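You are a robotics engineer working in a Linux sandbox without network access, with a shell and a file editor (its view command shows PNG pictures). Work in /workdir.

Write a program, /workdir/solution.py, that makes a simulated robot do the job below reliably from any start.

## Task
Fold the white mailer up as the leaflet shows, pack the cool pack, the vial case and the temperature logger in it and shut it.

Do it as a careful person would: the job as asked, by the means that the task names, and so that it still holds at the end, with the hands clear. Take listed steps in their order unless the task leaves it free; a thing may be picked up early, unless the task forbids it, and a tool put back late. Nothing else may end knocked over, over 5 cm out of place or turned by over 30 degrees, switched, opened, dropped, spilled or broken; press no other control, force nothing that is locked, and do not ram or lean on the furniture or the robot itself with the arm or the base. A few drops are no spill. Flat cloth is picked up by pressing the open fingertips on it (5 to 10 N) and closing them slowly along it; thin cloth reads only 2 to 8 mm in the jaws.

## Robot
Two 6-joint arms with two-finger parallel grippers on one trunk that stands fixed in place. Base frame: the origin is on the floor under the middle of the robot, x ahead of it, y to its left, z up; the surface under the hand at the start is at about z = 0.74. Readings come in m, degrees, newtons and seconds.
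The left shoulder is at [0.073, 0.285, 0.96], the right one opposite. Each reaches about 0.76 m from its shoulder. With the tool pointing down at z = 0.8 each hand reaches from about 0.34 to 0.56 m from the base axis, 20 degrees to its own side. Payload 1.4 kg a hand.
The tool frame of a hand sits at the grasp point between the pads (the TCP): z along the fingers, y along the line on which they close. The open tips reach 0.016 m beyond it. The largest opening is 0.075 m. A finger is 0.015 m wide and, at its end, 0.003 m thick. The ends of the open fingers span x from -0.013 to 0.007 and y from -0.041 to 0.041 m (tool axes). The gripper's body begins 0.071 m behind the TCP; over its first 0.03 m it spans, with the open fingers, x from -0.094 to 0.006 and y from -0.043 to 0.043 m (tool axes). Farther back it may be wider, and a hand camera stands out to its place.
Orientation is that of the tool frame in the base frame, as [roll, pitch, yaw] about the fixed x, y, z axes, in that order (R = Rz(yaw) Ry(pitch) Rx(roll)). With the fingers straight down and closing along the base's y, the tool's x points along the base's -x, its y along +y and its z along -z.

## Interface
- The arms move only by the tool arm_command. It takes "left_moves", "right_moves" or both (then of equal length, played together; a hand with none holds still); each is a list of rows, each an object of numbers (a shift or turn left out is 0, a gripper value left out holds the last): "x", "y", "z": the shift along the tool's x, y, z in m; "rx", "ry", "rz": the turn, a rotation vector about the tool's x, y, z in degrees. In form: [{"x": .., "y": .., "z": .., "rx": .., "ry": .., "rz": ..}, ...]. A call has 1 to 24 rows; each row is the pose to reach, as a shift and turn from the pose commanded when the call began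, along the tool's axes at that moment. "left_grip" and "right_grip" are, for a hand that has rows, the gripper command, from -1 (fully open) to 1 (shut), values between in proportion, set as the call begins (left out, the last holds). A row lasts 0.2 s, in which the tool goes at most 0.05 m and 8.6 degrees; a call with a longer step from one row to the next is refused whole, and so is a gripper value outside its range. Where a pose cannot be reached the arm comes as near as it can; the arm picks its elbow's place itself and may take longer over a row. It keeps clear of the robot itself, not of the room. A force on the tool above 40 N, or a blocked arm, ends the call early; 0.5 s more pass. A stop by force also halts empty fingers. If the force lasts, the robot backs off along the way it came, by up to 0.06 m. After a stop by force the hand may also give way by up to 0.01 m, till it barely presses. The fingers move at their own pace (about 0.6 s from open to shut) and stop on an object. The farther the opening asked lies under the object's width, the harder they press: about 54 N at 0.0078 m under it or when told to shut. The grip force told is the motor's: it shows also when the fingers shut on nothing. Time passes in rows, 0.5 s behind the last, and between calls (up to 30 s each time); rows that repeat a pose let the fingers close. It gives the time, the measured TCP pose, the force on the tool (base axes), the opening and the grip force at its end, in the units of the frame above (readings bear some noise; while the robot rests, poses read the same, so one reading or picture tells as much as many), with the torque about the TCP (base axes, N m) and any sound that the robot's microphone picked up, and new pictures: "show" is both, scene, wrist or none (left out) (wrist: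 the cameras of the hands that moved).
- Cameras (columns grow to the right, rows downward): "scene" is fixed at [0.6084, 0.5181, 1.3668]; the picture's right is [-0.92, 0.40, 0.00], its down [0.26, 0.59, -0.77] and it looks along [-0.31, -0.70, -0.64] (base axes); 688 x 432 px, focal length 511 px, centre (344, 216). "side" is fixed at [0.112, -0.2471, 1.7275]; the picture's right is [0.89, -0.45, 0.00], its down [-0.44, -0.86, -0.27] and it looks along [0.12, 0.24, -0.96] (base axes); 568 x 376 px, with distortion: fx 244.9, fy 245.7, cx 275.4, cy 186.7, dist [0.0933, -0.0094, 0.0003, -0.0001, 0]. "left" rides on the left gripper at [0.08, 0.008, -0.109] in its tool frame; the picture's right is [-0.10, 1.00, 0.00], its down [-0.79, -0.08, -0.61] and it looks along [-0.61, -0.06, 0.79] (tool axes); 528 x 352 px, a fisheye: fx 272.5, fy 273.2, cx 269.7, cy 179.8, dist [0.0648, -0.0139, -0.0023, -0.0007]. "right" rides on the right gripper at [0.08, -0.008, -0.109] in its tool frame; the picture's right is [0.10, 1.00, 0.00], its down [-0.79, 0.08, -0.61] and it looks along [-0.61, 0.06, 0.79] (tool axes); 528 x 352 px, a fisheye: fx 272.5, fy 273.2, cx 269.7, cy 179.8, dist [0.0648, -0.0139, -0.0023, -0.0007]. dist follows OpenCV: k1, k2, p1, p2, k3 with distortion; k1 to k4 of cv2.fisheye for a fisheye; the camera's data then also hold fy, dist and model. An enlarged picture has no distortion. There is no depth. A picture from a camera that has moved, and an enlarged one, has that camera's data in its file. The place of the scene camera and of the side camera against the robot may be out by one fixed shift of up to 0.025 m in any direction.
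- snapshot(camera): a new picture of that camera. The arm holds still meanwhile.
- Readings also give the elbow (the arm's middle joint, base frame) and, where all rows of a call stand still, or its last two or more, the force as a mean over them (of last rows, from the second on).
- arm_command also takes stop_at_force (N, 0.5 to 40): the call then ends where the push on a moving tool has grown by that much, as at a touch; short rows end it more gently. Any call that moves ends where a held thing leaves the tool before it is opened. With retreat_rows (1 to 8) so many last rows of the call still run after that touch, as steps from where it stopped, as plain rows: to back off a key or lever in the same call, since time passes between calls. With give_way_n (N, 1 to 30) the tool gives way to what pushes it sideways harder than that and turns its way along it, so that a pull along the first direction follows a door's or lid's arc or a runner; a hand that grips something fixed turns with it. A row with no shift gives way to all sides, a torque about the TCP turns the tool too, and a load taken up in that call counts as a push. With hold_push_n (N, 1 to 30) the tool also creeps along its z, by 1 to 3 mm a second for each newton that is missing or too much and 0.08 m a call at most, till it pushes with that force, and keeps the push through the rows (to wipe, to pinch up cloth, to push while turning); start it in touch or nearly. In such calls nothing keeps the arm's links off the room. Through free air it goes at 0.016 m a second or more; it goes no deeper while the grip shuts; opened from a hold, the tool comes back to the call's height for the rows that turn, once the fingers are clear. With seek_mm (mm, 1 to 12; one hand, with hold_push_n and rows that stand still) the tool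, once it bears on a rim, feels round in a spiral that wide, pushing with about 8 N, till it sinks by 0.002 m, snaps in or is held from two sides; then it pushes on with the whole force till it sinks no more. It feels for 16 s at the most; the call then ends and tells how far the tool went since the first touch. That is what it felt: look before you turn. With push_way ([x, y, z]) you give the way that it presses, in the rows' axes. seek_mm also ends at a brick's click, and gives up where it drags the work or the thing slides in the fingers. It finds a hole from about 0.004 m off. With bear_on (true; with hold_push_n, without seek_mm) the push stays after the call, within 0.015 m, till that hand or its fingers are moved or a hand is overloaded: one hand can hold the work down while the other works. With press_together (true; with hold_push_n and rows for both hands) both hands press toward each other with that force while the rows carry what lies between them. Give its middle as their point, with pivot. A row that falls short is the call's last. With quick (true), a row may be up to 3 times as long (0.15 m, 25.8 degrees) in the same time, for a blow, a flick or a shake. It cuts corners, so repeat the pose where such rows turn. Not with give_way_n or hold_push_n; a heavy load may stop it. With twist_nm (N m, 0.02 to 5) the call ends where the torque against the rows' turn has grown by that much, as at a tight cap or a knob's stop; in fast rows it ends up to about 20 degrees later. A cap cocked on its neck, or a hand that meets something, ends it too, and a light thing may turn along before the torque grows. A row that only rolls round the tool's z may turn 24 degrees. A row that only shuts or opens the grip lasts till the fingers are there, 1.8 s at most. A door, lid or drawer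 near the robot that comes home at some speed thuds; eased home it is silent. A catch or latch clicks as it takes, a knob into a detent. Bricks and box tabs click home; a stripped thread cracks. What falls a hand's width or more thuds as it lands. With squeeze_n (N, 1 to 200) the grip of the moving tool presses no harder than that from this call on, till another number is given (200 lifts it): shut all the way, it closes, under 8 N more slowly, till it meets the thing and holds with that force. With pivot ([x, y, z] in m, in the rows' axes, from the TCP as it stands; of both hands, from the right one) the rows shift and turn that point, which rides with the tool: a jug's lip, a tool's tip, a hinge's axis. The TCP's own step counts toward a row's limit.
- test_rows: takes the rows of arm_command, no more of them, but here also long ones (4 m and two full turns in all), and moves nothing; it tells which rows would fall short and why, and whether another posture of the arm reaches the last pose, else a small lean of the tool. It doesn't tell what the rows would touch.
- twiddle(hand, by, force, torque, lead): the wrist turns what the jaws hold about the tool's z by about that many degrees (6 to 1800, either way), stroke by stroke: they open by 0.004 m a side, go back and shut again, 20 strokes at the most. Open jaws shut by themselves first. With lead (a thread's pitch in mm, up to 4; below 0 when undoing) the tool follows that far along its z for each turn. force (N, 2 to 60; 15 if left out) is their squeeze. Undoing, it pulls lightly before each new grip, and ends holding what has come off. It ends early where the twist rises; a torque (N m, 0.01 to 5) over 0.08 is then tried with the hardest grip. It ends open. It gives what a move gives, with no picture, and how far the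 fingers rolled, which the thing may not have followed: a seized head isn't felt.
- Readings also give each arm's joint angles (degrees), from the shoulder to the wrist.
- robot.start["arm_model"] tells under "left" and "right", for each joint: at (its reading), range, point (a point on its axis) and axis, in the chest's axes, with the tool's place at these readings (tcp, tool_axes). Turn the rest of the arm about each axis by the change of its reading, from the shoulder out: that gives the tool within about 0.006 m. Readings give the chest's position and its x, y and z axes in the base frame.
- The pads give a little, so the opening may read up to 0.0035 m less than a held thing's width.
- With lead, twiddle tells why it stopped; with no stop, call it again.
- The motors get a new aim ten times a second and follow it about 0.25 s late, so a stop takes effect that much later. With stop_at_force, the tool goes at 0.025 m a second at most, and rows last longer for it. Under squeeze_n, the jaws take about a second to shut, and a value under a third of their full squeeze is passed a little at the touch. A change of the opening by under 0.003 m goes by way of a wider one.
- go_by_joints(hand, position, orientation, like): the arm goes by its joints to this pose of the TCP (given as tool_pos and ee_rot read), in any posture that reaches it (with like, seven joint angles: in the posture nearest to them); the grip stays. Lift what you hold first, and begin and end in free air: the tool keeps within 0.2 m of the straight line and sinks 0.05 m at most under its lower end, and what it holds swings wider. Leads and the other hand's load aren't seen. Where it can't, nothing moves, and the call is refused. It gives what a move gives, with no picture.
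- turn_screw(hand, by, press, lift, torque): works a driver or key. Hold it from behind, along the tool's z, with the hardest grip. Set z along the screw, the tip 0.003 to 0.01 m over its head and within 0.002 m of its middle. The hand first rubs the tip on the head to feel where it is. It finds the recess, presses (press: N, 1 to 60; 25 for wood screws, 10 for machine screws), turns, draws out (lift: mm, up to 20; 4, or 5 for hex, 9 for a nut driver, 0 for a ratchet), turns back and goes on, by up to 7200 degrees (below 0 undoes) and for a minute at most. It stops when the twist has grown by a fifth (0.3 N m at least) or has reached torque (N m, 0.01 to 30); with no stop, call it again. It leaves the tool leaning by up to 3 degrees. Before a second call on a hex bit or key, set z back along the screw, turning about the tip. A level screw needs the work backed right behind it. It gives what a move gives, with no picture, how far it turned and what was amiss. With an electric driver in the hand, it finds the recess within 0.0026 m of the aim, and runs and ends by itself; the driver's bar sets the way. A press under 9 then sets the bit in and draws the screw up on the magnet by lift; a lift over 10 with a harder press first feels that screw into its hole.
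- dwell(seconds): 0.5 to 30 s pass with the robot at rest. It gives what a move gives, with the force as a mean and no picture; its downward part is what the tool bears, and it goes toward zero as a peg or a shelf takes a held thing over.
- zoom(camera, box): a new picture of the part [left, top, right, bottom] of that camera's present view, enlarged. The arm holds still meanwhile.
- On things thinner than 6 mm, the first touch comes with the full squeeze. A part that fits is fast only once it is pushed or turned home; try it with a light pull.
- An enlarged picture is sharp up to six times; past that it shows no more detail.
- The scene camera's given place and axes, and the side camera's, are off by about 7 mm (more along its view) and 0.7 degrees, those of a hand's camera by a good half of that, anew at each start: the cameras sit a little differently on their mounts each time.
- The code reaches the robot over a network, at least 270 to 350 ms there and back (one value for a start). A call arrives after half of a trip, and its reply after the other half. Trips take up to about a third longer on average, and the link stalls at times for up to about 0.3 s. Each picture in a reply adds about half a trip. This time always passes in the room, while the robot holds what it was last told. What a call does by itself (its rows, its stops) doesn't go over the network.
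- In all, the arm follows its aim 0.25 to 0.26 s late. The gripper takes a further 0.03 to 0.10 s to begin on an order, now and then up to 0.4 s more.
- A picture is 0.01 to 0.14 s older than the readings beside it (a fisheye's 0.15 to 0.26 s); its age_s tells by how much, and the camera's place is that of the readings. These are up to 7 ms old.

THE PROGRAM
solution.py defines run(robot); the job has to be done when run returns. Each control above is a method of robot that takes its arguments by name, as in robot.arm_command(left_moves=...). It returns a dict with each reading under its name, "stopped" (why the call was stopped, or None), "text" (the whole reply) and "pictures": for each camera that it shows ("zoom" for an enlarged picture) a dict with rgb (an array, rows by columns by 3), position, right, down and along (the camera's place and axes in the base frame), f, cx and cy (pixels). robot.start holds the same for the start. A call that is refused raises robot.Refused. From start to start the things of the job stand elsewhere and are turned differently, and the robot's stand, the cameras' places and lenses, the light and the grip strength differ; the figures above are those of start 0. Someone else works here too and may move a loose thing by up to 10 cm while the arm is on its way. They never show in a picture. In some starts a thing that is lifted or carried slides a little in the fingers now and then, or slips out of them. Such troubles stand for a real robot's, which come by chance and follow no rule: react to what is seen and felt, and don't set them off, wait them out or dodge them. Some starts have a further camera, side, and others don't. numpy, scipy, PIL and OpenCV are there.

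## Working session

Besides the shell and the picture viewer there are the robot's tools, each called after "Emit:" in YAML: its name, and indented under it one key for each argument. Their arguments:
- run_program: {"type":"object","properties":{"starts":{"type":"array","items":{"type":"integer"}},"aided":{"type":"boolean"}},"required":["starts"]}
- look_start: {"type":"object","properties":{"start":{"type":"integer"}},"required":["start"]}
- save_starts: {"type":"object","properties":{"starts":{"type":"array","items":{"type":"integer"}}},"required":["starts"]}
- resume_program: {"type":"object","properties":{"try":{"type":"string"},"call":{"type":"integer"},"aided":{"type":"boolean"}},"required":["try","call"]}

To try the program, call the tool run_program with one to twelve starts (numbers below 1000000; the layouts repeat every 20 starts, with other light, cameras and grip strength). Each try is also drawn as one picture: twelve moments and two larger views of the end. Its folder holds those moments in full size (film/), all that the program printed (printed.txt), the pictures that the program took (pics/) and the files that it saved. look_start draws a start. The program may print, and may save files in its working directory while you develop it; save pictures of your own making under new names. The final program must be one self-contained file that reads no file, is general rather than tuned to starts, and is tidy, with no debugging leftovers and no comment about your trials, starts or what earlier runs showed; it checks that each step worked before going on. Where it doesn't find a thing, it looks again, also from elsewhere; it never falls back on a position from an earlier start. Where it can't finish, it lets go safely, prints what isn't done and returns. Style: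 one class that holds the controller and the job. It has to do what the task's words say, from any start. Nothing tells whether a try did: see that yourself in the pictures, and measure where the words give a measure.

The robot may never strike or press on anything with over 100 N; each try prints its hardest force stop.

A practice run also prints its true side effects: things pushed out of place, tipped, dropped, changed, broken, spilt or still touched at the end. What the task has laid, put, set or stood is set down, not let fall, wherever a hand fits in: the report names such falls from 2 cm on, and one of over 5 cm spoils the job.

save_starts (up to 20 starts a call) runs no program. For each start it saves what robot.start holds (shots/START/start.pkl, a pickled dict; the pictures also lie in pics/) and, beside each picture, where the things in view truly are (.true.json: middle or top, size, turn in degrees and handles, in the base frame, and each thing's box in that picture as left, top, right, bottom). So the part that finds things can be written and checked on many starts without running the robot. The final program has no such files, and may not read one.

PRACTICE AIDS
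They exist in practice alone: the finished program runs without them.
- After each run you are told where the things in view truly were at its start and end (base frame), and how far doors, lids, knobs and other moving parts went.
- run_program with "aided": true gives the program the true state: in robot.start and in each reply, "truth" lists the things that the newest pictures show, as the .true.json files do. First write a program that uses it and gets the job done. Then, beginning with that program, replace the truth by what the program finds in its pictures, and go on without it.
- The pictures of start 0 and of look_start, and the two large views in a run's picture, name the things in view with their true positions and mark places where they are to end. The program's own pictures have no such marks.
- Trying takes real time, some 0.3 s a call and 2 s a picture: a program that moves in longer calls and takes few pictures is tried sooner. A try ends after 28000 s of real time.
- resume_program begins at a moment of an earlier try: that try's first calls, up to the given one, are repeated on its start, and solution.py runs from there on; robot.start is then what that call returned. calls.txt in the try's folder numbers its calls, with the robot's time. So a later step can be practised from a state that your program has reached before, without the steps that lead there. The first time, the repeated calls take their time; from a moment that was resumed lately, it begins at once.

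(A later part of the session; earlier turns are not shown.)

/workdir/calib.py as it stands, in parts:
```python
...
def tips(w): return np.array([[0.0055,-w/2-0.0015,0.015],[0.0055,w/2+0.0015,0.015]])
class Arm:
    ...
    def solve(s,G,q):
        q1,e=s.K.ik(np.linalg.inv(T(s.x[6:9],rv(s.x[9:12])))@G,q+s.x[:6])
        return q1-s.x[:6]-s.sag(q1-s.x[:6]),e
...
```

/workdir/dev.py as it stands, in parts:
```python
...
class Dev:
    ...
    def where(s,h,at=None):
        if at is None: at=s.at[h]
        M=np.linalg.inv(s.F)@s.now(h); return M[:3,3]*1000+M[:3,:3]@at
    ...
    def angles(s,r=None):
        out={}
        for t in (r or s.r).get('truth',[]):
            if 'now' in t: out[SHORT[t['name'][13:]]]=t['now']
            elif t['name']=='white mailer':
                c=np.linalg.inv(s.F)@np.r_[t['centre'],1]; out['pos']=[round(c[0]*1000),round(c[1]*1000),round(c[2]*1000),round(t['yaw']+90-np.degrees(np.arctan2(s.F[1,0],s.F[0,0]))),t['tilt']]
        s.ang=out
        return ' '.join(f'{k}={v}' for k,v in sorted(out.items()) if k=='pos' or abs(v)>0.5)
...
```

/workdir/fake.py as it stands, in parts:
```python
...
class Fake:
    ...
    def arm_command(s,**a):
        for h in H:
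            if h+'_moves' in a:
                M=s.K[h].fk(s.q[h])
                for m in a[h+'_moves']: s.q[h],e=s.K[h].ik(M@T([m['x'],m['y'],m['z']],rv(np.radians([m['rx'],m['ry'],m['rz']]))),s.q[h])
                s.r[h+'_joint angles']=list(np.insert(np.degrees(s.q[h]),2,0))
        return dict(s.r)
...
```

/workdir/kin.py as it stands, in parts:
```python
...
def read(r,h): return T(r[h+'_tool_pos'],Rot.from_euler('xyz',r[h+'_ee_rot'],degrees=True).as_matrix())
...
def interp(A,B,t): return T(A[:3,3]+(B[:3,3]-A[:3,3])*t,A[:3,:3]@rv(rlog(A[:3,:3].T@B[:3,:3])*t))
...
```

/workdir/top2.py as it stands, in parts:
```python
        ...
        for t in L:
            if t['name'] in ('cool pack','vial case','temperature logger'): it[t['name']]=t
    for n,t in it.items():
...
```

```bash
mkdir -p /workdir/src && cd /workdir/src && cat > a_base.py <<'EOF'
"""Folds a flat mailer box, packs three things in it and shuts it.

Lengths are in mm, forces in N, angles in degrees (joint angles in radians). The mailer's frame has its
origin in the middle of the base, with u toward the lid, v to the left and w up.

Both arms are calibrated against the flat blank with their own cameras. A model of the hinged card is
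fitted to new pictures before and after each step. Pushes come from the softness of the joints: the
command is laid beyond the contact by as much as gives the wanted force.
"""
import itertools
from collections import namedtuple
from types import SimpleNamespace

import cv2
import numpy as np
from scipy.optimize import least_squares
from scipy.spatial.transform import Rotation

HANDS = ("left", "right")
SIDE = {"left": 1, "right": -1}
OTHER = {"left": "right", "right": "left"}
U, V, UP = np.eye(3)
TABLE = 740.0  # the calibration puts the table top at this height
OPEN = 75.0

JOINTS = [0, 1, 3, 4, 5, 6]  # the third reading is no joint
STIFFNESS = np.array([80, 80, 80, 10, 10, 10]) * 1000.0  # N mm per radian
FLEX = np.array([0.03, 0.03, 0.03, 0.13, 0.13, 0.13])  # share of a joint's give that its reading misses
DROOP = np.array([0, 12, 12, 85, 60, 0]) * 1e-6  # unread bend under the hand's weight, per mm of lever
# Spread of an arm's errors: joint zeros, shift and turn of its base, shift and turn of its camera, droop.
ARM_SPREAD = np.r_[[0.01] * 3, [0.04] * 3, [3] * 3, [0.006] * 3, 3, 3, 6, [0.007] * 3, 0.3]

Way = namedtuple("Way", "pose force point")  # tool pose, push, and the tool's point that pushes
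Panel = namedtuple("Panel", "parent hinge outward outline")


# ---------------------------------------------------------------- geometry

def cos(angle):
    return np.cos(np.radians(angle))


def sin(angle):
    return np.sin(np.radians(angle))


def ray(angle):
    return np.array([cos(angle), sin(angle)])


def unit(vector):
    return np.asarray(vector, float) / np.linalg.norm(vector)


def turn(axis, radians):
    k = np.array([[0, -axis[2], axis[1]], [axis[2], 0, -axis[0]], [-axis[1], axis[0], 0]])
    return np.eye(3) + np.sin(radians) * k + (1 - np.cos(radians)) * k @ k


def rotvec(rotation):
    return Rotation.from_matrix(rotation).as_rotvec()


def pose(position, rotation=np.eye(3)):
    result = np.eye(4)
    result[:3, :3], result[:3, 3] = rotation, position
    return result


def small_pose(six):
    return pose(six[:3], Rotation.from_rotvec(six[3:]).as_matrix())


def on_table(place):
    """The pose of a thing at (x, y, yaw)."""
    return pose((place[0], place[1], TABLE), turn(UP, np.radians(place[2])))


def apply(frame, points):
    return np.asarray(points, float) @ frame[:3, :3].T + frame[:3, 3]


def unapply(frame, points):
    return (np.asarray(points, float) - frame[:3, 3]) @ frame[:3, :3]


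def axes(z, x):
    """The orientation with this z axis and with its x axis as near to x as can be."""
    z = unit(z)
    x = unit(x - z * (z @ x))
    return np.stack([x, np.cross(z, x), z], 1)


def tilt(front=0.0, out=0.0):
    """The direction of fingers whose hand leans toward the robot and to its own side."""
    return np.array([np.tan(np.radians(front)), -np.tan(np.radians(out)), -1.0])


def apart(a, b):
    """Distance and angle between two poses."""
    return np.linalg.norm(a[:3, 3] - b[:3, 3]), np.degrees(np.linalg.norm(rotvec(a[:3, :3].T @ b[:3, :3])))


def between(a, b, share):
    rotation = Rotation.from_rotvec(share * rotvec(a.pose[:3, :3].T @ b.pose[:3, :3])).as_matrix()
    position, force, point = (p + (q - p) * share for p, q in
                              ((a.pose[:3, 3], b.pose[:3, 3]), (a.force, b.force), (a.point, b.point)))
    return Way(pose(position, a.pose[:3, :3] @ rotation), force, point)


def grid(*ranges):
    return np.stack(np.meshgrid(*ranges, indexing="ij"), -1).reshape(-1, len(ranges))


# ---------------------------------------------------------------- arms

def make_arm(start, hand):
    model = start["arm_model"][hand]
    chest = 1000 * np.array([0, 0, start["chest position"][2]])
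    arm = SimpleNamespace(
        zero=np.radians(model["at"])[JOINTS], limits=np.radians(model["range"])[JOINTS],
        points=1000 * np.array(model["point"])[JOINTS] + chest, axes=[unit(model["axis"][j]) for j in JOINTS],
        tool=pose(1000 * np.array(model["tcp"]) + chest, axes(model["tool_axes"][2], model["tool_axes"][0])),
        errors=np.zeros(len(ARM_SPREAD)), width=OPEN)
    arm.sent = arm.joints = read_joints(start, hand)
    picture = start["pictures"][hand]
    camera = pose(1000 * np.array(picture["position"]), axes(picture["along"], picture["right"]))
    arm.mount = np.linalg.inv(chain(arm, arm.joints)[0]) @ camera
    arm.way = Way(tool_pose(arm, arm.joints), np.zeros(3), np.zeros(3))
    return arm


def read_joints(reply, hand):
    return np.radians(reply[hand + "_joint angles"])[JOINTS]


def chain(arm, joints):
    """The tool pose by the robot's own model, and a point and the direction of each joint axis."""
    frame, points, directions = np.eye(4), [], []
    for point, axis, angle in zip(arm.points, arm.axes, joints - arm.zero):
        points.append(apply(frame, point))
        directions.append(frame[:3, :3] @ axis)
        rotation = turn(axis, angle)
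        frame = frame @ pose(point - rotation @ point, rotation)
    return frame @ arm.tool, np.array(points), np.array(directions)


def levers(arm, joints, point):
    """How a point of the tool moves for each joint, per radian."""
    tool, points, directions = chain(arm, joints)
    return np.cross(directions, apply(tool, point) - points)


def unread(arm, joints):
    """What the joints are truly turned by beyond their readings."""
    return arm.errors[:6] - (1 + arm.errors[18]) * DROOP * levers(arm, joints, (-40, 0, -110))[:, 2]


def tool_pose(arm, joints):
    return small_pose(arm.errors[6:12]) @ chain(arm, joints + unread(arm, joints))[0]


def camera_mount(arm):
    return arm.mount @ small_pose(arm.errors[12:18])


def solve_joints(arm, goal, seed):
    """The readings at which the tool truly has this pose, and by how much they miss it."""
    goal = np.linalg.inv(small_pose(arm.errors[6:12])) @ goal
    joints = seed + unread(arm, seed)
    for _ in range(25):
        tool, points, directions = chain(arm, joints)
        miss = np.r_[goal[:3, 3] - tool[:3, 3], 200 * rotvec(goal[:3, :3] @ tool[:3, :3].T)]
        if np.linalg.norm(miss) < 0.02:
            break
        jacobian = np.vstack([np.cross(directions, tool[:3, 3] - points).T, 200 * directions.T])
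        step = np.linalg.solve(jacobian.T @ jacobian + 10 * np.eye(6), jacobian.T @ miss)
        joints = joints + step * min(1, 0.3 / np.abs(step).max())
        joints[2] = max(joints[2], 0.5)  # keeps the elbow bent
    return joints - unread(arm, joints - arm.errors[:6]), np.linalg.norm(miss)


def spare_turn(arm, joints):
    """How far the joints are from the nearest of their limits."""
    return np.degrees(min((joints - arm.limits[:, 0]).min(), (arm.limits[:, 1] - joints).min()))


def finger_points():
    """Points on the shut fingers, in tool axes from their tip."""
    points = []
    for back in np.arange(0, 70, 2.0):
        thick = np.interp(back, [0, 28, 68], [3, 7, 24])
        for x in np.linspace(np.interp(back, [0, 50, 60, 70], [-7, -52, -69, -94]), 6, 12):
            points += [(x, thick, -back), (x, -thick, -back)]
    return np.array(points)


FINGERS = finger_points()


# ---------------------------------------------------------------- the mailer's shape

def mailer_panels():
    """The panels of the flat blank; each hangs on its parent by a crease through `hinge`."""
    def mirrored(half):
        return np.vstack([half, (np.array(half) * [1, -1])[::-1]])

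    notch = [(-110, 0) + 10.5 * ray(a) for a in (15, 45, 70, 90)]
    corner = [(241, 56) + 22 * ray(a) for a in (90, 67.5, 45, 22.5, 0)]
    ear = np.array([(108.5, 90), (107, 113), (93, 138), (59, 138), (55, 134.5), (55, 90)])
    wing = [(113.5, 82.3), (114.5, 90), (119, 100), (127, 110), (138, 120), (155.5, 132.5), (186.5, 132.5),
            (204, 82.3)]
    panels = {
        "base": Panel(None, None, None, mirrored([(-51.5, 93.4), (51.5, 93.4)])),
        "front": Panel("base", -51.5 * U, -U, mirrored(notch + [(-110, 91), (-51.5, 91)])),
        "back": Panel("base", 51.5 * U, U, mirrored([(51.5, 91), (110.4, 91)])),
        "lid": Panel("back", 110.4 * U, U, mirrored([(110.4, 82.3), (210, 82.3)])),
        "tuck": Panel("lid", 210 * U, U, mirrored([(210, 78)] + corner))}
    for hand, side in SIDE.items():
        for name, parent, hinge, outline in (
                ("front ear", "front", 90, ear * [-1, 1]),
                ("back ear", "back", 90, ear),
                ("wing", "lid", 82.3, wing),
                ("wall", "base", 93.4, [(-52.7, 93.4), (-52.7, 152.4), (52.7, 152.4), (52.7, 93.4)]),
                ("top", hand + " wall", 152.4, [(-48.3, 152.4), (-48.3, 159), (48.3, 159), (48.3, 152.4)]),
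                ("inner", hand + " top", 159, [(-48, 159), (-45.7, 216.5), (-10, 216.5), (-8, 219.5), (8, 219.5),
                                               (10, 216.5), (45.7, 216.5), (48, 159)])):
            panels[f"{hand} {name}"] = Panel(parent, hinge * side * V, side * V, np.array(outline) * [1, side])
    return panels


PANELS = mailer_panels()
HINGES = list(PANELS)[1:]


def panel_raster():
    raster = np.zeros((600, 600), np.uint8)
    for number, panel in enumerate(PANELS.values()):
        cv2.fillPoly(raster, [np.round(16 * (panel.outline + 300)).astype(np.int32)], number + 1, shift=4)
    return raster.astype(int) - 1


RASTER = panel_raster()


def panel_at(flat):
    """The number of the panel at these points of the flat blank, or -1."""
    cell = np.clip(np.round(flat[..., :2] + 300), 0, 599).astype(int)
    return RASTER[cell[..., 1], cell[..., 0]]


def rim_samples():
    """Points along all edges of the panels: panel, place, outward normal and whether the card is cut there."""
    numbers, points, normals = [], [], []
    for number, panel in enumerate(PANELS.values()):
        ends = list(zip(panel.outline, np.roll(panel.outline, -1, 0)))
        sense = np.sign(sum(a[0] * b[1] - a[1] * b[0] for a, b in ends))
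        for a, b in ends:
            length, along = np.linalg.norm(b - a), unit(b - a)
            for s in np.linspace(3, length - 3, max(2, int(length / 5))) if length > 8 else ():
                numbers.append(number)
                points.append([*(a + s * along), 1.5])
                normals.append([sense * along[1], -sense * along[0], 0])
    points, normals = np.array(points), np.array(normals)
    return SimpleNamespace(panel=np.array(numbers), point=points, normal=normals,
                           cut=panel_at(points + 1.8 * normals) < 0)


RIM = rim_samples()


def panel_frames(angles):
    """For each panel, what takes its points from the flat blank to the folded mailer."""
    frames = {"base": np.eye(4)}
    for name in HINGES:
        parent, hinge, outward, _ = PANELS[name]
        rotation, hinge = turn((outward[1], -outward[0], 0), np.radians(angles[name])), hinge + 1.5 * UP
        frames[name] = frames[parent] @ pose(hinge - rotation @ hinge, rotation)
    return np.array(list(frames.values()))


def folded(frames, numbers, flat):
    return np.einsum("nij,nj->ni", frames[numbers, :3, :3], flat) + frames[numbers, :3, 3]


def first_hit(frames, eye, points):
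    """The share of the way from the eye to each point at which the card is met (inf where it isn't)."""
    first = np.full(len(points), np.inf)
    for number, frame in enumerate(frames):
        start = unapply(frame, eye)
        step = unapply(frame, points) - start
        share = (1.5 - start[2]) / (step[:, 2] + 1e-9)
        met = (share > 0) & (panel_at(start + share[:, None] * step) == number)
        first[met] = np.minimum(first[met], share[met])
    return first
EOF
cat > b_vision.py <<'EOF'


# ---------------------------------------------------------------- pictures

def make_view(picture, hand, joints, camera):
    """A hand camera's picture with its lens, its pose and the maps that the fits work on."""
    rgb = cv2.GaussianBlur(picture["rgb"].astype(np.float32), (0, 0), 0.7) + 2
    smooth = cv2.GaussianBlur(rgb, (0, 0), 1.0)
    bottom = smooth[int(0.72 * len(rgb)):].reshape(-1, 3)
    fingers = bottom[bottom[:, 1] < np.percentile(bottom[:, 1], 40)].mean(0)  # they are grey
    dark = smooth.max(2) < 0.42 * np.percentile(rgb[..., 1], 90)
    dark = cv2.dilate(cv2.morphologyEx(dark.astype(np.uint8), cv2.MORPH_OPEN, np.ones((7, 7))), np.ones((5, 5)))
    hsv = cv2.cvtColor(np.clip(smooth * fingers.mean() / fingers, 0, 255).astype(np.uint8), cv2.COLOR_RGB2HSV)
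    green = np.log(smooth[..., 1] / smooth[..., 0] * fingers[0] / fingers[1])
    usable = (dark == 0) & (hsv[..., 1] < 100)
    usable[:3] = usable[-3:] = usable[:, :3] = usable[:, -3:] = False
    return SimpleNamespace(
        hand=hand, joints=joints, camera=camera, rgb=rgb, hsv=hsv, lens=np.r_[picture["dist"][::-1], 1],
        focal=np.array([picture["f"], picture["fy"]]), centre=np.array([picture["cx"], picture["cy"]]),
        red=rgb[..., 0].copy(), usable=usable.astype(np.float32), dark=dark.astype(np.float32),
        card=(usable * np.clip((0.065 - green) / 0.03, -1, 1)).astype(np.float32))  # card 1, table -1


def project(view, points, camera=None):
    seen = unapply(view.camera if camera is None else camera, points)
    radius = np.hypot(seen[..., 0], seen[..., 1]) + 1e-9
    angle = np.minimum(np.arctan2(radius, seen[..., 2]), 1.35)
    return seen[..., :2] * (angle * np.polyval(view.lens, angle ** 2) / radius)[..., None] * view.focal + view.centre


def sight_lines(view, pixels):
    """The directions of pixels in the camera's axes."""
    flat = (np.asarray(pixels, float) - view.centre) / view.focal
    radius = angle = np.linalg.norm(flat, axis=-1, keepdims=True) + 1e-9
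    for _ in range(12):
        angle = radius / np.polyval(view.lens, angle ** 2)
    return np.concatenate([flat / radius * np.sin(angle), np.cos(angle)], -1)


def on_level(view, pixels, height):
    """Where pixels lie on the level at this height over the table."""
    lines = sight_lines(view, pixels) @ view.camera[:3, :3].T
    eye = view.camera[:3, 3]
    return eye + lines * (TABLE + height - eye[2]) / np.minimum(lines[..., 2:], -1e-3)


def sample(image, pixels):
    rows = pixels.astype(np.float32).reshape(-1, pixels.shape[-2], 2)
    return cv2.remap(image, rows, None, cv2.INTER_LINEAR).reshape(pixels.shape[:-1])


def fingertip_points():
    """The corners of the open fingers that the hand's camera sees as their tips."""
    return np.array([[5.5, side * (OPEN / 2 + 1.5), 15] for side in (-1, 1)])


def find_fingertip(view, guess):
    left, top = int(guess[0]) - 32, int(guess[1]) - 25
    patch = cv2.resize(view.rgb[top:top + 60, left:left + 64, 1], None, fx=4, fy=4, interpolation=cv2.INTER_CUBIC)
    level = (np.percentile(patch[-40:], 15) + np.percentile(patch[:60], 30)) / 2
    for _ in range(2):
        mask = cv2.morphologyEx((patch < level).astype(np.uint8), cv2.MORPH_OPEN,
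                                cv2.getStructuringElement(cv2.MORPH_ELLIPSE, (9, 9)))
        labels = cv2.connectedComponents(mask)[1]
        rows, columns = np.nonzero(labels == np.bincount(labels[-1], minlength=2)[1:].argmax() + 1)
        if not len(rows) or not 20 < rows.min() < 210:
            return np.full(2, np.nan)
        row, column = rows.min(), columns[rows < rows.min() + 10].mean()
        near = patch[:, max(0, int(column) - 5):int(column) + 5]
        level = (np.median(near[row - 20:row - 8]) + np.median(near[row + 10:row + 24])) / 2
    return np.array([left + (column + 0.5) / 4 - 0.5, top + row / 4 - 0.5])


# ---------------------------------------------------------------- finding the mailer

def search_mailer(views, place, angles, reach, swing):
    """The place within reach and swing where the shape covers most card and is ringed by most table."""
    frames, probes = panel_frames(angles), []
    for view in views:
        eye = unapply(on_table(place), view.camera[:3, 3])
        inner, outer = (np.vstack([folded(frames, RIM.panel, RIM.point + d * RIM.normal)[k::3]
                                   for k, d in enumerate(depths)]) for depths in ((-4, -12, -25), (4, 10, 20)))
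        inner = inner[np.isfinite(first_hit(frames, eye, inner))]
        outer = outer[np.isinf(first_hit(frames, eye, outer))]
        inner, outer = (points[np.linspace(0, len(points) - 1, 150).astype(int)] for points in (inner, outer))
        probes.append(np.vstack([inner, outer]))

    def scores(places):
        total = 0
        for view, points in zip(views, probes):
            c, s = cos(places[:, 2:]), sin(places[:, 2:])
            world = np.stack([places[:, :1] + c * points[:, 0] - s * points[:, 1],
                              places[:, 1:2] + s * points[:, 0] + c * points[:, 1], 0 * c + points[:, 2] + TABLE], -1)
            total = total + sample(view.card, project(view, world)) @ np.repeat([1, -1], 150) / 300 / len(views)
        return total

    best = np.array([place], float)
    for step, twist in ((20, 9), (7, 3), (2.5, 1)):
        shifts = step * np.arange(-(reach // step), reach // step + 1)
        turns = twist * np.arange(-(swing // twist), swing // twist + 1)
        places = (best[:, None] + grid(shifts, shifts, turns)).reshape(-1, 3)
        score = np.concatenate([scores(part) for part in np.array_split(places, len(places) // 1000 + 1)])
        best, reach, swing = places[np.argsort(-score)[:3]], step, twist
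    return best[0], score.max()


def visible_rim(view, camera, place, frames):
    """Which rim samples show as an edge, and where they lie on the face that is turned to the camera."""
    eye = unapply(on_table(place), camera[:3, 3])
    facing = np.sign([unapply(frame, eye)[2] - 1.5 for frame in frames])
    flat = RIM.point + 1.5 * facing[RIM.panel, None] * UP
    hidden = first_hit(frames, eye, folded(frames, RIM.panel, flat)) < 0.992
    backed = np.isfinite(first_hit(frames, eye, folded(frames, RIM.panel, flat + 4 * RIM.normal)))
    return ~hidden & (RIM.cut | ~backed), flat


def rim_pixels(view, camera, place, frames, numbers, flat):
    return project(view, apply(on_table(place), folded(frames, numbers, flat)), camera)


def measure_rim(view, camera, place, frames, reach):
    """Looks across each visible rim sample for the drop in brightness at the card's edge."""
    shown, flat = visible_rim(view, camera, place, frames)
    here, beyond, along = (rim_pixels(view, camera, place, frames, RIM.panel, flat + step)
                           for step in (0, RIM.normal, np.cross(RIM.normal, UP)))
    normal = (along - here)[:, ::-1] * [1, -1]
    normal /= np.linalg.norm(normal, axis=1, keepdims=True) + 1e-9
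    normal *= np.sign(np.sum(normal * (beyond - here), 1))[:, None]
    steps = np.arange(-reach - 1, reach + 1.01, 0.5)
    across = here[:, None] + normal[:, None] * steps[:, None]
    profile = sample(view.red, across)
    drop = (profile[:, :-2] - profile[:, 2:]) / (profile.max(1, keepdims=True) + 1)
    peak = drop[:, 1:-1].argmax(1) + 1
    before, top, after = (drop[np.arange(len(peak)), peak + k] for k in (-1, 0, 1))
    offset = steps[peak + 1] + 0.5 * np.clip(0.5 * (before - after) / (before - 2 * top + after - 1e-9), -1, 1)
    shown &= sample(view.usable, across).min(1) > 0.5
    return SimpleNamespace(shown=shown, flat=flat, pixel=here + normal * offset[:, None], normal=normal, drop=top)


def fit_mailer(views, place, angles, spread, camera_spread, reaches):
    """Fits the place, the hinges named in spread and each camera's pose to the card's edges."""
    free = list(spread)
    first = np.r_[place, [angles[name] for name in free], np.zeros(6 * len(views))]
    scale = np.r_[30, 30, 10, list(spread.values()), np.tile(np.repeat(camera_spread, 3), len(views))]

    def unpack(x):
        bent = {**angles, **dict(zip(free, x[3:]))}
        cameras = [view.camera @ small_pose(six * np.repeat([1, np.pi / 180], 3))
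                   for view, six in zip(views, x[3 + len(free):].reshape(-1, 6))]
        return bent, panel_frames(bent), cameras

    def misses(x):
        _, frames, cameras = unpack(x)
        return np.concatenate([
            np.sum((rim_pixels(view, camera, x[:3], frames, RIM.panel, rim.flat) - rim.pixel) * rim.normal, 1)
            for view, camera, rim in zip(views, cameras, rims)])

    x = first.copy()
    for reach in reaches:
        _, frames, cameras = unpack(x)
        rims = [measure_rim(view, camera, x[:3], frames, reach) for view, camera in zip(views, cameras)]
        shown = np.concatenate([rim.shown for rim in rims])
        trust = shown * np.concatenate([(rim.drop > 0.04) * np.where(RIM.cut, 1, 0.3) for rim in rims])
        miss = misses(x)
        jacobian = np.stack([(misses(x + 0.01 * step) - miss) / 0.01 for step in np.eye(len(x))], 1)
        step = np.zeros(len(x))
        for _ in range(5):
            weight = trust / (1 + ((miss + jacobian @ step) / (0.25 * reach)) ** 2) ** 2
            information = (jacobian.T * weight) @ jacobian + np.diag(scale ** -2.0)
            step = -np.linalg.solve(information, (jacobian.T * weight) @ miss + (x - first) / scale ** 2)
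        x += step
    met = (trust > 0) & (np.abs(miss + jacobian @ step) < 1)
    bent, _, cameras = unpack(x)
    return SimpleNamespace(place=x[:3], angles=bent, cameras=cameras, covariance=np.linalg.inv(information),
                           met=met.sum(), share=met.sum() / max(shown.sum(), 1))


# ---------------------------------------------------------------- finding the things to pack

ITEMS = {  # length, width and height; range of hue
    "cool pack": SimpleNamespace(size=np.array([72, 44, 17.0]), hue=(97, 114)),
    "vial case": SimpleNamespace(size=np.array([70, 36, 18.0]), hue=(18, 32)),
    "temperature logger": SimpleNamespace(size=np.array([58, 28, 16.0]), hue=(5, 16))}
COMPASS = ray(np.arange(0, 360, 15.0))


def item_corners(size, place, lift=0.0):
    return apply(on_table(place), grid([-0.5, 0.5], [-0.5, 0.5], [0, 1]) * size + lift * UP)


def colour_patches(view, item):
    """The outlines of the patches that have an item's colour."""
    mask = cv2.inRange(view.hsv, (item.hue[0], 115, 35), (item.hue[1], 255, 255))
    mask = cv2.morphologyEx(mask, cv2.MORPH_CLOSE, np.ones((5, 5)))
    outlines = cv2.findContours(mask, cv2.RETR_EXTERNAL, cv2.CHAIN_APPROX_NONE)[0]
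    return [outline[:, 0].astype(float) for outline in outlines if cv2.contourArea(cv2.convexHull(outline)) > 60]


def sight_item(view, item):
    """Fits the item's block to each patch of its colour that is wholly in view."""
    sightings = []
    for outline in colour_patches(view, item):
        centre = on_level(view, outline.mean(0), item.size[2] / 2)
        distance = np.linalg.norm(centre - view.camera[:3, 3])
        edge = np.r_[outline.min(0), view.red.shape[::-1] - outline.max(0)].min()
        if distance > 800 or edge < 3:
            continue
        extent = (outline @ COMPASS).max(0) + 0.5

        def misses(place):
            return (project(view, item_corners(item.size, place)) @ COMPASS).max(0) - extent

        fit = min((least_squares(misses, [*centre[:2], yaw], max_nfev=20) for yaw in (0, 60, 120)),
                  key=lambda result: result.cost)
        miss = np.sqrt(np.mean(fit.fun ** 2)) * distance / view.focal[0]
        if miss < 4:
            sightings.append(SimpleNamespace(place=fit.x, miss=miss, distance=distance))
    return sightings
EOF
```

```text
(no output)
```

```bash
cd /workdir/src && python3 - <<'EOF'
s=open('b_vision.py').read()
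s=s.replace('''def fit_mailer(views, place, angles, spread, camera_spread, reaches):
    """Fits the place, the hinges named in spread and each camera's pose to the card's edges."""
    free = list(spread)
    first = np.r_[place, [angles[name] for name in free], np.zeros(6 * len(views))]
    scale = np.r_[30, 30, 10, list(spread.values()), np.tile(np.repeat(camera_spread, 3), len(views))]
''','''def fit_mailer(views, place, angles, place_spread, hinge_spread, camera_spread, reaches):
    """Fits the place, the hinges named in hinge_spread and each camera's pose to the card's edges."""
    free = list(hinge_spread)
    first = np.r_[place, [angles[name] for name in free], np.zeros(6 * len(views))]
    scale = np.r_[[place_spread] * 3, list(hinge_spread.values()), np.tile(np.repeat(camera_spread, 3), len(views))]
''')
open('b_vision.py','w').write(s)
EOF
cat > c_control.py <<'EOF'


# ---------------------------------------------------------------- the controller and the job

WORLD = on_table((0, 0, 0))
WORK_X = 390.0  # both hands reach every fold while the base's middle lies here
MAP_STEP = 5.0
MAP_X, MAP_Y = np.arange(100, 900, MAP_STEP), np.arange(-600, 600, MAP_STEP)
NO_PUSH = np.zeros(3)


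class Packer:
    """Drives both arms and does the job. A step that fails raises RuntimeError."""

    def __init__(self, robot):
        self.robot = robot
        self.reply = robot.start
        self.arms = {hand: make_arm(robot.start, hand) for hand in HANDS}
        self.place = np.zeros(3)  # x, y and yaw of the mailer
        self.angles = dict.fromkeys(HINGES, 0.0)
        self.items = {}  # x, y and yaw of each thing that lies on the table
        self.blank_sightings = []  # a list of camera poses for each place in which the flat blank has lain
        self.fingertips = {hand: [] for hand in HANDS}
        self.room = self.near = self.far = None
        self.clicks = 0

    # ------------------------------------------------------------ moving

    @property
    def box(self):
        return on_table(self.place)

    def way(self, hand, position, z, x, force=NO_PUSH, finger=None, width=0.0, frame=None):
        """A waypoint of the fingertips in the mailer's frame, mirrored so that v > 0 is the hand's own side.

        With finger, it is the pad of the finger on that side that is placed, for jaws open by width.
        """
        frame = self.box if frame is None else frame
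        mirror = np.array([1, SIDE[hand], 1])
        rotation = axes(mirror * z, mirror * x)
        across = 0 if finger is None else np.sign(rotation[:, 1] @ (mirror * finger)) * width / 2
        point = np.array([-1, across, 16])
        return Way(frame @ pose(mirror * position - rotation @ point, rotation),
                   frame[:3, :3] @ (mirror * force), point)

    def measured(self, hand):
        arm, joints = self.arms[hand], read_joints(self.reply, hand)
        return tool_pose(arm, joints - FLEX * (arm.sent - joints))

    def tip(self, hand):
        """Where the last waypoint's point has got to, in the mirrored mailer frame."""
        return unapply(self.box, apply(self.measured(hand), self.arms[hand].way.point)) * [1, SIDE[hand], 1]

    def opening(self, hand):
        return 1000 * self.reply[hand + "_gripper_width"]

    def softness(self, hand, direction):
        """By how many mm the pushing point gives way along a direction for each newton."""
        arm = self.arms[hand]
        direction = self.box[:3, :3] @ (direction * [1, SIDE[hand], 1])
        return np.sum((levers(arm, arm.joints, arm.way.point) @ direction) ** 2 * (1 + FLEX) / STIFFNESS)

    def plan(self, paths, step, twist, hold):
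        """Cuts the hands' paths into rows; a row holds waypoint, joints and command of each hand."""
        now, rows = {hand: self.arms[hand].way for hand in paths}, []
        for leg in range(max(map(len, paths.values()))):
            goal, count = {hand: path[min(leg, len(path) - 1)] for hand, path in paths.items()}, 1
            for hand in paths:
                distance, angle = apart(now[hand].pose, goal[hand].pose)
                load = np.linalg.norm(now[hand].force - goal[hand].force)
                count = max(count, int(np.ceil(max((distance + 4 * load) / step, (angle + 1.3 * load) / twist))))
            rows += [{hand: between(now[hand], goal[hand], (k + 1) / count) for hand in paths} for k in range(count)]
            now = goal
        for hand in paths:
            arm = self.arms[hand]
            joints = arm.joints
            for row in rows:
                way = row[hand]
                joints, miss = solve_joints(arm, way.pose, joints)
                if miss > 8 or spare_turn(arm, joints) < -8:
                    raise RuntimeError(f"the {hand} hand can't reach that far")
                give = levers(arm, joints + arm.errors[:6], way.point) @ way.force * (1 + FLEX) / STIFFNESS
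                row[hand] = way, joints, np.clip(joints + give, *(arm.limits + [0.01, -0.01]).T)
        return rows + [rows[-1]] * hold

    def next_rows(self, rows):
        """Takes one call's rows from the list, with more put in where the command would step too far."""
        sent, taken = {hand: self.arms[hand].sent for hand in rows[0]}, []
        while rows and len(taken) < 24:
            row = rows[0]
            steps = [apart(*(chain(self.arms[hand], joints)[0] for joints in (sent[hand], row[hand][2])))
                     for hand in row]
            excess = np.max(np.array(steps) / [48, 8.3])
            if excess > 1:
                row = {hand: (way, joints, sent[hand] + (goal - sent[hand]) * 0.85 / excess)
                       for hand, (way, joints, goal) in row.items()}
            else:
                rows.pop(0)
            taken.append(row)
            sent = {hand: row[hand][2] for hand in row}
        return taken

    def send(self, rows, options):
        moves = {}
        for hand in rows[0]:
            arm = self.arms[hand]
            origin = np.linalg.inv(chain(arm, arm.sent)[0])
            shifts = [origin @ chain(arm, row[hand][2])[0] for row in rows]
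            moves[hand + "_moves"] = [
                dict(zip(("x", "y", "z", "rx", "ry", "rz"),
                         np.r_[shift[:3, 3] / 1000, np.degrees(rotvec(shift[:3, :3]))].tolist())) for shift in shifts]
        self.reply = self.robot.arm_command(**moves, **options)
        self.clicks += str(self.reply.get("heard", "")).count("click")
        for hand, (way, joints, sent) in rows[-1].items():
            self.arms[hand].way, self.arms[hand].joints, self.arms[hand].sent = way, joints, sent

    def play(self, paths, widths=None, step=30, twist=7, hold=0, show=None, **options):
        """Moves the hands along their paths together. The jaws set out for their widths at the start."""
        rows = self.plan(paths, step, twist, hold)
        for hand, width in (widths or {}).items():
            self.arms[hand].width = width
            options[hand + "_grip"] = float(np.clip(1 - 2 * width / OPEN, -1, 1))
        restarts = 0
        while rows:
            taken = self.next_rows(rows)
            self.send(taken, {**options, "show": show} if show and not rows else options)
            stopped = self.reply["stopped"]
            short = [hand for hand in paths if f"{hand} hand out of reach" in self.reply["text"]]
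            for hand in HANDS if stopped else short:
                self.arms[hand].sent = read_joints(self.reply, hand)
            if stopped and "left the tool" in stopped and restarts < 3:  # springy card sets this stop off
                restarts += 1
                rows = taken[int(stopped.split("row ")[1].split()[0]) - 1:] + rows
                for hand in set(HANDS) - set(paths):
                    self.play({hand: [self.arms[hand].way]})
            elif stopped or short:
                for hand in HANDS if stopped else short:
                    arm = self.arms[hand]
                    arm.joints, arm.way = arm.sent, Way(self.measured(hand), NO_PUSH, arm.way.point)
                raise RuntimeError(stopped or f"the {short[0]} hand fell short of its pose")

    def move(self, hand, *path, width=None, **options):
        self.play({hand: path}, None if width is None else {hand: width}, **options)

    def shifted(self, hand, shift, way=None):
        """The hand's waypoint without its push, shifted in the base frame."""
        way = way or self.arms[hand].way
        return Way(pose(shift) @ way.pose, NO_PUSH, way.point)

    def settle(self, hand, way):
        """Goes to a waypoint in free air and makes up for what the joints' friction leaves."""
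        self.move(hand, way, hold=1)
        for _ in range(2):
            miss = way.pose[:3, 3] - self.measured(hand)[:3, 3]
            if np.linalg.norm(miss) > 0.7:
                self.move(hand, self.shifted(hand, 0.8 * miss), hold=1)

    def lifting(self, hand, height):
        return [self.shifted(hand, 0 * UP), self.shifted(hand, height * UP)]

    def home(self, hand):
        return self.way(hand, (-70, 250, 150), -UP, V - U)

    # ------------------------------------------------------------ looking

    def aimed(self, hand, eye, target, frame=None):
        """The waypoint at which the hand's camera sits at eye and sees the target above the fingers."""
        line = np.array(target, float) - eye
        rotation = axes(line, -UP) @ turn(V, np.radians(21))
        tip = eye + rotation @ (-81, 0, 125)
        return self.way(hand, tip, rotation[:, 2], rotation[:, 0], frame=frame)

    def view(self, hand):
        arm, joints = self.arms[hand], read_joints(self.reply, hand)
        return make_view(self.reply["pictures"][hand], hand, joints, tool_pose(arm, joints) @ camera_mount(arm))

    def take_views(self, paths):
        self.play(paths, dict.fromkeys(paths, OPEN), step=45, twist=8, hold=2, show="wrist")
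        return [self.view(hand) for hand in paths]

    def tour(self, stops):
        """Pictures of both hands from each of these fingertip places and leans over the table."""
        return [view for position, z, x in stops for view in
                self.take_views({hand: [self.way(hand, position, z, np.array(x), frame=WORLD)] for hand in HANDS})]

    def sight_blank(self, view, place):
        """The camera's pose against the flat blank, with a matrix that weighs an error in that pose."""
        place, _ = search_mailer([view], place, self.angles, 40, 9)
        fit = fit_mailer([view], place, self.angles, 1e-3, {}, (20, 6), (10, 8, 6, 4, 3, 3, 2, 2))
        if fit.met < 50 or fit.share < 0.5:
            return None
        spread = 0.2 * fit.covariance[3:, 3:] + np.diag([0.8] * 3 + [0.17] * 3) ** 2
        return SimpleNamespace(hand=view.hand, joints=view.joints, weight=np.linalg.inv(np.linalg.cholesky(spread)),
                               camera=np.linalg.inv(on_table(place)) @ fit.cameras[0])

    def calibrate(self, views):
        """Fits the errors of both arms, and the blank's place, to all pictures of the flat blank."""
        sightings = [s for s in (self.sight_blank(view, self.place) for view in views) if s]
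        if min(sum(s.hand == hand for s in sightings) for hand in HANDS) < 2:
            raise RuntimeError("the flat mailer isn't seen well enough")
        self.blank_sightings.append((self.place, sightings))
        tips = {}
        for view in views:
            guesses = project(view, fingertip_points(), self.arms[view.hand].mount)
            self.fingertips[view.hand].append([find_fingertip(view, guess) for guess in guesses])
            tips[view.hand] = sight_lines(view, np.nanmedian(self.fingertips[view.hand], 0))
        count = len(ARM_SPREAD)

        def misses(x):
            result = []
            for hand, errors in zip(HANDS, x[:2 * count].reshape(2, -1)):
                self.arms[hand].errors = errors * ARM_SPREAD
                lines = unapply(camera_mount(self.arms[hand]), fingertip_points())
                lines /= np.linalg.norm(lines, axis=1, keepdims=True)
                result += [errors, np.nan_to_num(lines - tips[hand]).ravel() / 0.001]
            for place, (_, group) in zip(x[2 * count:].reshape(-1, 3), self.blank_sightings):
                for seen in group:
                    arm = self.arms[seen.hand]
                    miss = np.linalg.inv(on_table(place) @ seen.camera) @ tool_pose(arm, seen.joints) @ camera_mount(arm)
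                    miss = seen.weight @ np.r_[miss[:3, 3], np.degrees(rotvec(miss[:3, :3]))]
                    result.append(miss / (1 + miss @ miss / 40) ** 0.25)
            return np.concatenate(result)

        first = [self.arms[hand].errors / ARM_SPREAD for hand in HANDS] + [place for place, _ in self.blank_sightings]
        best = least_squares(misses, np.concatenate(first), method="lm", ftol=1e-4).x
        misses(best)
        self.place = best[-3:]
        for view in views:
            view.camera = tool_pose(self.arms[view.hand], view.joints) @ camera_mount(self.arms[view.hand])
        for arm in self.arms.values():
            arm.way = arm.way._replace(pose=tool_pose(arm, arm.joints))

    def find_items(self, views):
        """Takes for each thing the sighting that most views agree on."""
        for name, item in ITEMS.items():
            sightings = [s for view in views for s in sight_item(view, item)]
            if sightings:
                weights = np.array([1 / (1 + s.miss ** 2) / s.distance ** 2 for s in sightings])
                places = np.array([s.place for s in sightings])
                agree = np.linalg.norm(places[:, None, :2] - places[:, :2], axis=2) < 25
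                self.items[name] = places[np.argmax(agree @ weights + weights)]

    def map_table(self, views):
        """Maps how much free table there is round each spot, and how far it reaches before the robot."""
        cells = grid(MAP_X, MAP_Y, [TABLE]).reshape(len(MAP_X), len(MAP_Y), 3)
        free = np.any([sample(view.card, project(view, cells)) < -0.5 for view in views], 0)
        covered = panel_at(unapply(self.box, cells)) >= 0
        for place in self.items.values():
            covered |= np.linalg.norm(cells[..., :2] - place[:2], axis=2) < 45
        free = (free | cv2.dilate(covered.astype(np.uint8), np.ones((5, 5))).astype(bool)).astype(np.uint8)
        free = cv2.morphologyEx(free, cv2.MORPH_CLOSE, np.ones((5, 5)))
        self.room = MAP_STEP * cv2.distanceTransform(np.pad(free, 1), cv2.DIST_L2, 5)[1:-1, 1:-1]
        barred = MAP_X[free[:, np.abs(MAP_Y) < 140].mean(1) < 0.85]
        self.near = barred[barred < self.place[0]].max(initial=MAP_X[0])
        self.far = barred[barred > self.place[0] + 100].min(initial=MAP_X[-1])

    def survey(self):
        """Finds the blank, the things and the free table, and calibrates the arms."""
        for hand in HANDS:  # makes the commanded pose a known one
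            self.reply = self.robot.go_by_joints(
                hand=hand, position=list(self.robot.start[hand + "_tool_pos"]),
                orientation=list(self.robot.start[hand + "_ee_rot"]), like=list(self.robot.start[hand + "_joint angles"]))
        views = self.tour((((290, 170, 260), tilt(-8, 0), (-1, 0, 0)),
                           ((380, 200, 240), tilt(25, 0), (-1, 0, 0)),
                           ((400, 330, 220), tilt(10, -5), (-1, -0.35, 0)),
                           ((350, 150, 220), tilt(0, 25), (0, 1, 0))))
        self.place, score = search_mailer(views[:4], (400, 0, 0), self.angles, 260, 180)
        self.calibrate(views)
        self.find_items(views)
        self.map_table(views)
EOF
cat > z_run.py <<'EOF'


def run(robot):
    Packer(robot).do_job()
EOF
cat > ../build.sh <<'EOF'
#!/bin/bash
cat /workdir/src/[a-z]_*.py > /workdir/main.py
EOF
chmod +x ../build.sh; ../build.sh
cat > ../devwrap.py <<'EOF'
# logging subclass of the real program (development only)
import sys, pickle, json, os, time, traceback, inspect
sys.path.insert(0,'/workdir')
import numpy as np, cv2
import main
from main import *
np.set_printoptions(precision=1,suppress=True,linewidth=200)
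SH={'front wall':'front','back wall':'back','lid':'lid','tuck flap':'tuck'}
for s_ in HANDS:
    for n,k in (('front ear','front ear'),('back ear','back ear'),('outer wall','wall'),('wall top','top'),('inner wall','inner'),('lid wing','wing')): SH[s_+' '+n]=s_+' '+k
AB={'front':'F','back':'B','lid':'lid','tuck':'tuck'}
for s_ in HANDS:
    for n,k in (('front ear','fe'),('back ear','be'),('wall','o'),('top','t'),('inner','i'),('wing','w')): AB[s_+' '+n]=s_[0].upper()+k
PV={'front wall':(-51.5,0),'back wall':(51.5,0),'left outer wall':(0,93.4),'right outer wall':(0,-93.4)}
def read_truth(r):
    ang={}; items={}; P=[];Q=[]; yaw=None; extra=None
    for t in r.get('truth') or []:
        n=t['name']
        if 'now' in t and n[13:] in SH: ang[SH[n[13:]]]=t['now']
        if n=='white mailer': P.append((0,0));Q.append(t['centre'][:2]); yaw=np.radians(t['yaw']+90); extra=(round(t['centre'][2]*1000-741),t.get('tilt'))
        if n[13:] in PV and 'pivot' in t: P.append(PV[n[13:]]);Q.append(t['pivot'][:2])
        if n in ITEMS: items[n]=np.r_[np.array(t['centre'][:2])*1000,t['yaw']+90,t['centre'][2]*1000-740,t.get('tilt',0)]
    place=None
    if len(P)>1 or yaw is not None:
        P=np.array(P,float);Q=np.array(Q)*1000; p=P-P.mean(0); q=Q-Q.mean(0)
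        if len(P)>2 or yaw is None: yaw=np.arctan2((p[:,0]*q[:,1]-p[:,1]*q[:,0]).sum(),(p*q).sum())
        place=np.r_[Q.mean(0)-turn(UP,yaw)[:2,:2]@P.mean(0),np.degrees(yaw)]
    return place,ang,items,extra
class Counter:
    def __init__(s,robot,d): s.r=robot; s.d=d; s.start=robot.start; s.Refused=robot.Refused
    def __getattr__(s,name):
        f=getattr(s.r,name)
        def g(**a):
            r=f(**a); s.d.n+=1; s.d.seen(r); return r
        return g
def fmt(ang,thr=0.6): return ' '.join(f'{AB[k]}={v:.0f}' for k,v in ang.items() if abs(v)>thr)
class Dev(Packer):
    def __init__(s,robot,state=None):
        s.n=0; s.out=open('log.txt','w'); s.tplace=None; s.tang={}; s.titems={}; s.textra=None; s.fresh={}; s.gauge=np.eye(4); s.shown={}
        s.data=[]; s.shots=[]; s.t0=time.time(); s.ims=[]; s.states={}
        if state:
            s.robot=Counter(robot,s); s.reply=robot.start
            s.__dict__.update(pickle.load(open(f'/workdir/runs/{state[0]}/state.pkl','rb'))[state[1]]); s.seen(robot.start)
        else: s.seen(robot.start); super().__init__(Counter(robot,s))
    def log(s,*a): print(*a,file=s.out,flush=True)
    def mark(s,name=''):
        skip=('robot','reply','out','data','shots','ims','states','t0','views')
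        s.states[s.n]=pickle.loads(pickle.dumps({k:v for k,v in s.__dict__.items() if k not in skip}))
        pickle.dump(s.states,open('state.pkl','wb')); s.log(f'== {s.n} {name} t={s.reply.get("t")} real={time.time()-s.t0:.0f}')
    def seen(s,r):
        p,a,i,e=read_truth(r); s.fresh=a
        if p is not None: s.tplace=p
        s.tang.update(a); s.titems.update(i); s.textra=e
    def true_place(s,p=None):
        M=s.gauge@on_table(s.tplace if p is None else p); return np.r_[M[:2,3],np.degrees(np.arctan2(M[1,0],M[0,0]))]
    def caller(s):
        names=[f.function+':'+str(f.lineno) for f in inspect.stack(0)[2:8] if f.function not in('play','move','settle','take_views','<listcomp>','<lambda>')]
        return names[0] if names else ''
    def send(s,rows,options):
        super().send(rows,options); r=s.reply; o=[]
        for h in rows[0]:
            a=s.arms[h]; e=apply(s.measured(h),a.way.point)-apply(a.way.pose,a.way.point); m=np.array([1,SIDE[h],1])
            o.append(f'{h[0]} {s.tip(h)} e{(e@s.box[:3,:3])*m}'+(f' F{(a.way.force@s.box[:3,:3])*m}' if a.way.force.any() else '')+f' w{s.opening(h):.0f}')
            s.data.append((s.n,h,a.sent,read_joints(r,h),a.way.force,r[h+'_wrist_force'],rows[-2][h][2] if len(rows)>1 else None))
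        ch={k:v for k,v in s.fresh.items() if abs(v-s.shown.get(k,0))>1}; s.shown.update(ch)
        d=''
        if s.tplace is not None and s.place.any():
            dp=s.true_place()-s.place
            if np.abs(dp).max()>1.5: d=f'dp{dp}'
            if s.textra and (abs(s.textra[0])>2): d+=f' z{s.textra}'
        extra=[k+': '+str(v) for k,v in r.items() if not (k in('t','text','stopped','truth','pictures') or k.startswith(('left_','right_','chest')) or 'allow a turn' in k or 'stops so far' in k)]
        s.log(s.n,s.caller(),*o,'|',fmt(ch,-1),d,*extra)
    def view(s,hand):
        v=super().view(hand); p=s.reply['pictures'][hand]
        s.shots.append(dict(n=s.n,hand=hand,picture=p,joints=v.joints,camera=v.camera,tplace=s.tplace,gauge=s.gauge,tang=dict(s.tang),fresh=dict(s.fresh),titems=dict(s.titems),place=np.array(s.place),angles=dict(s.angles),who=s.caller()))
        return v
    def sight_blank(s,view,place):
        r=super().sight_blank(view,place); s.log('  sight',view.hand,r is not None); return r
    def calibrate(s,views):
        t=time.time(); s.log('coarse',s.place,'true',s.tplace); super().calibrate(views)
        for h,a in s.arms.items():
            x=a.errors; E=[]
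            for seen in s.blank_sightings[-1][1]:
                if seen.hand==h:
                    A=s.box@seen.camera@np.linalg.inv(camera_mount(a)); B=tool_pose(a,seen.joints); E.append(np.r_[B[:3,3]-A[:3,3],apart(A,B)[1]])
            s.log(' ',h,np.degrees(x[:6]),x[6:9],np.degrees(x[9:12]),x[12:15],np.degrees(x[15:18]),round(x[18],2),'rms',np.sqrt(np.mean(np.square(E),0)),'tips',np.nanstd(s.fingertips[h],0).ravel())
        s.log('place',s.place,'true',s.tplace,f'{time.time()-t:.1f}s')
        if s.tplace is not None: s.gauge=s.box@np.linalg.inv(on_table(s.tplace))
    def find_items(s,views):
        super().find_items(views)
        for n in ITEMS:
            t=s.true_place(s.titems[n][:3]) if n in s.titems else None; e=None
            if t is not None and n in s.items: e=s.items[n]-t; e[2]=(e[2]+90)%180-90
            s.log('  item',n,s.items.get(n),'err',e)
    def map_table(s,views):
        super().map_table(views); s.log('near',s.near,'far',s.far); cv2.imwrite('room.png',np.clip(s.room[::-1,::-1]*3+(s.room[::-1,::-1]>0)*60,0,255).astype(np.uint8))
    def save(s):
        pickle.dump(s.data,open('data.pkl','wb')); pickle.dump(s.shots,open('shots.pkl','wb')); s.mark('end')
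    def guarded(s,f):
        try: f()
        except Exception: s.log(traceback.format_exc())
        s.save()
EOF
cat > ../solution.py <<'EOF'
import sys; sys.path.insert(0,'/workdir')
from devwrap import *
def run(robot):
    d=Dev(robot); d.guarded(d.survey)
EOF
cd ..; python3 - <<'EOF'
import pickle,time,numpy as np
from main import *
np.set_printoptions(precision=1,suppress=True,linewidth=200)
import json; P=json.load(open('poses.json')); IT=json.load(open('items.json'))
for i in (0,8,15,9):
    s=pickle.load(open(f'shots/{i}/start.pkl','rb'))
    class R: start=s
    p=Packer(R); views=[p.view(h) for h in HANDS]; t=time.time()
    pl,sc=search_mailer(views,(400,0,0),p.angles,260,180); print(i,pl,sc,np.array(P[str(i)])*[1000,1000,57.3],time.time()-t); t=time.time()
    for v in views:
        o,sc=search_mailer([v],pl,p.angles,40,9); f=fit_mailer([v],o,p.angles,1e-3,{},(20,6),(10,8,6,4,3,3,2,2)); print('  ',o,sc,f.met,f.share,time.time()-t)
        for n,it in ITEMS.items(): print('     ',n,[(x.place,round(x.miss,1)) for x in sight_item(v,it)],IT[str(i)][n][:3])
EOF
```

```text
0 [ 275.5 -175.5   33. ] 0.5439851018289725 [ 287.  -175.    33.2] 2.9955687522888184
   [ 288.5 -196.5   36. ] 0.6460763175040484 243 0.9918367346938776 0.17662525177001953
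      cool pack [] [0.294, 0.214, -73.0]
      vial case [(array([ 496.6, -365.8,  -19.6]), np.float64(2.0))] [0.481, -0.347, -109.0]
      temperature logger [] [0.321, -0.45, -161.0]
   [ 268.5 -169.5   32. ] 0.6208556013305983 226 0.9955947136563876 0.4306802749633789
      cool pack [] [0.294, 0.214, -73.0]
      vial case [] [0.481, -0.347, -109.0]
      temperature logger [(array([ 303.6, -444.3,  107.3]), np.float64(2.1))] [0.321, -0.45, -161.0]
8 [ 455.5 -135.5    6. ] 0.6481162305052082 [ 470.  -135.     6.3] 2.675851583480835
   [ 453.  -142.5    3. ] 0.6894539005309344 258 0.9809885931558935 0.23407340049743652
      cool pack [] [0.577, 0.156, -59.0]
      vial case [] [0.673, -0.313, 69.0]
      temperature logger [] [0.668, -0.401, -25.0]
   [ 458.  -134.5    7. ] 0.7693262369434039 291 0.9931740614334471 0.594292163848877
      cool pack [] [0.577, 0.156, -59.0]
      vial case [] [0.673, -0.313, 69.0]
      temperature logger [] [0.668, -0.401, -25.0]
15 [480.  47.  24.] 0.47160750006015106 [471.  53.  27.] 2.4137229919433594
   [482.5  47.   25. ] 0.5702579705168803 266 0.9708029197080292 0.13932156562805176
      cool pack [(array([482.2, 352.2, -54.5]), np.float64(2.6))] [0.456, 0.352, 37.0]
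      vial case [(array([ 467.9, -381. ,   -0.2]), np.float64(2.3))] [0.47, -0.372, -80.0]
      temperature logger [] [0.498, -0.268, 9.0]
   [470.5  47.   26. ] 0.4268156042943398 158 0.9080459770114943 0.3832273483276367
      cool pack [] [0.456, 0.352, 37.0]
      vial case [] [0.47, -0.372, -80.0]
      temperature logger [(array([ 496.6, -269.5,   93.4]), np.float64(3.1))] [0.498, -0.268, 9.0]
9 [347.   17.5  -3. ] 0.7447175375247995 [355.    2.   -4.2] 2.564314842224121
   [351.5  14.   -1. ] 0.8326122790078322 300 0.9868421052631579 0.1645982265472412
      cool pack [] [0.512, 0.362, 169.0]
      vial case [] [0.294, -0.297, 171.0]
      temperature logger [(array([ 506.2, -303.1,   79.6]), np.float64(3.8))] [0.497, -0.34, 153.0]
   [344.5  16.5  -4. ] 0.7870713072766861 295 0.9768211920529801 0.4169301986694336
      cool pack [] [0.512, 0.362, 169.0]
      vial case [(array([ 290. , -283.5,   81.2]), np.float64(3.2))] [0.294, -0.297, 171.0]
      temperature logger [] [0.497, -0.34, 153.0]
```

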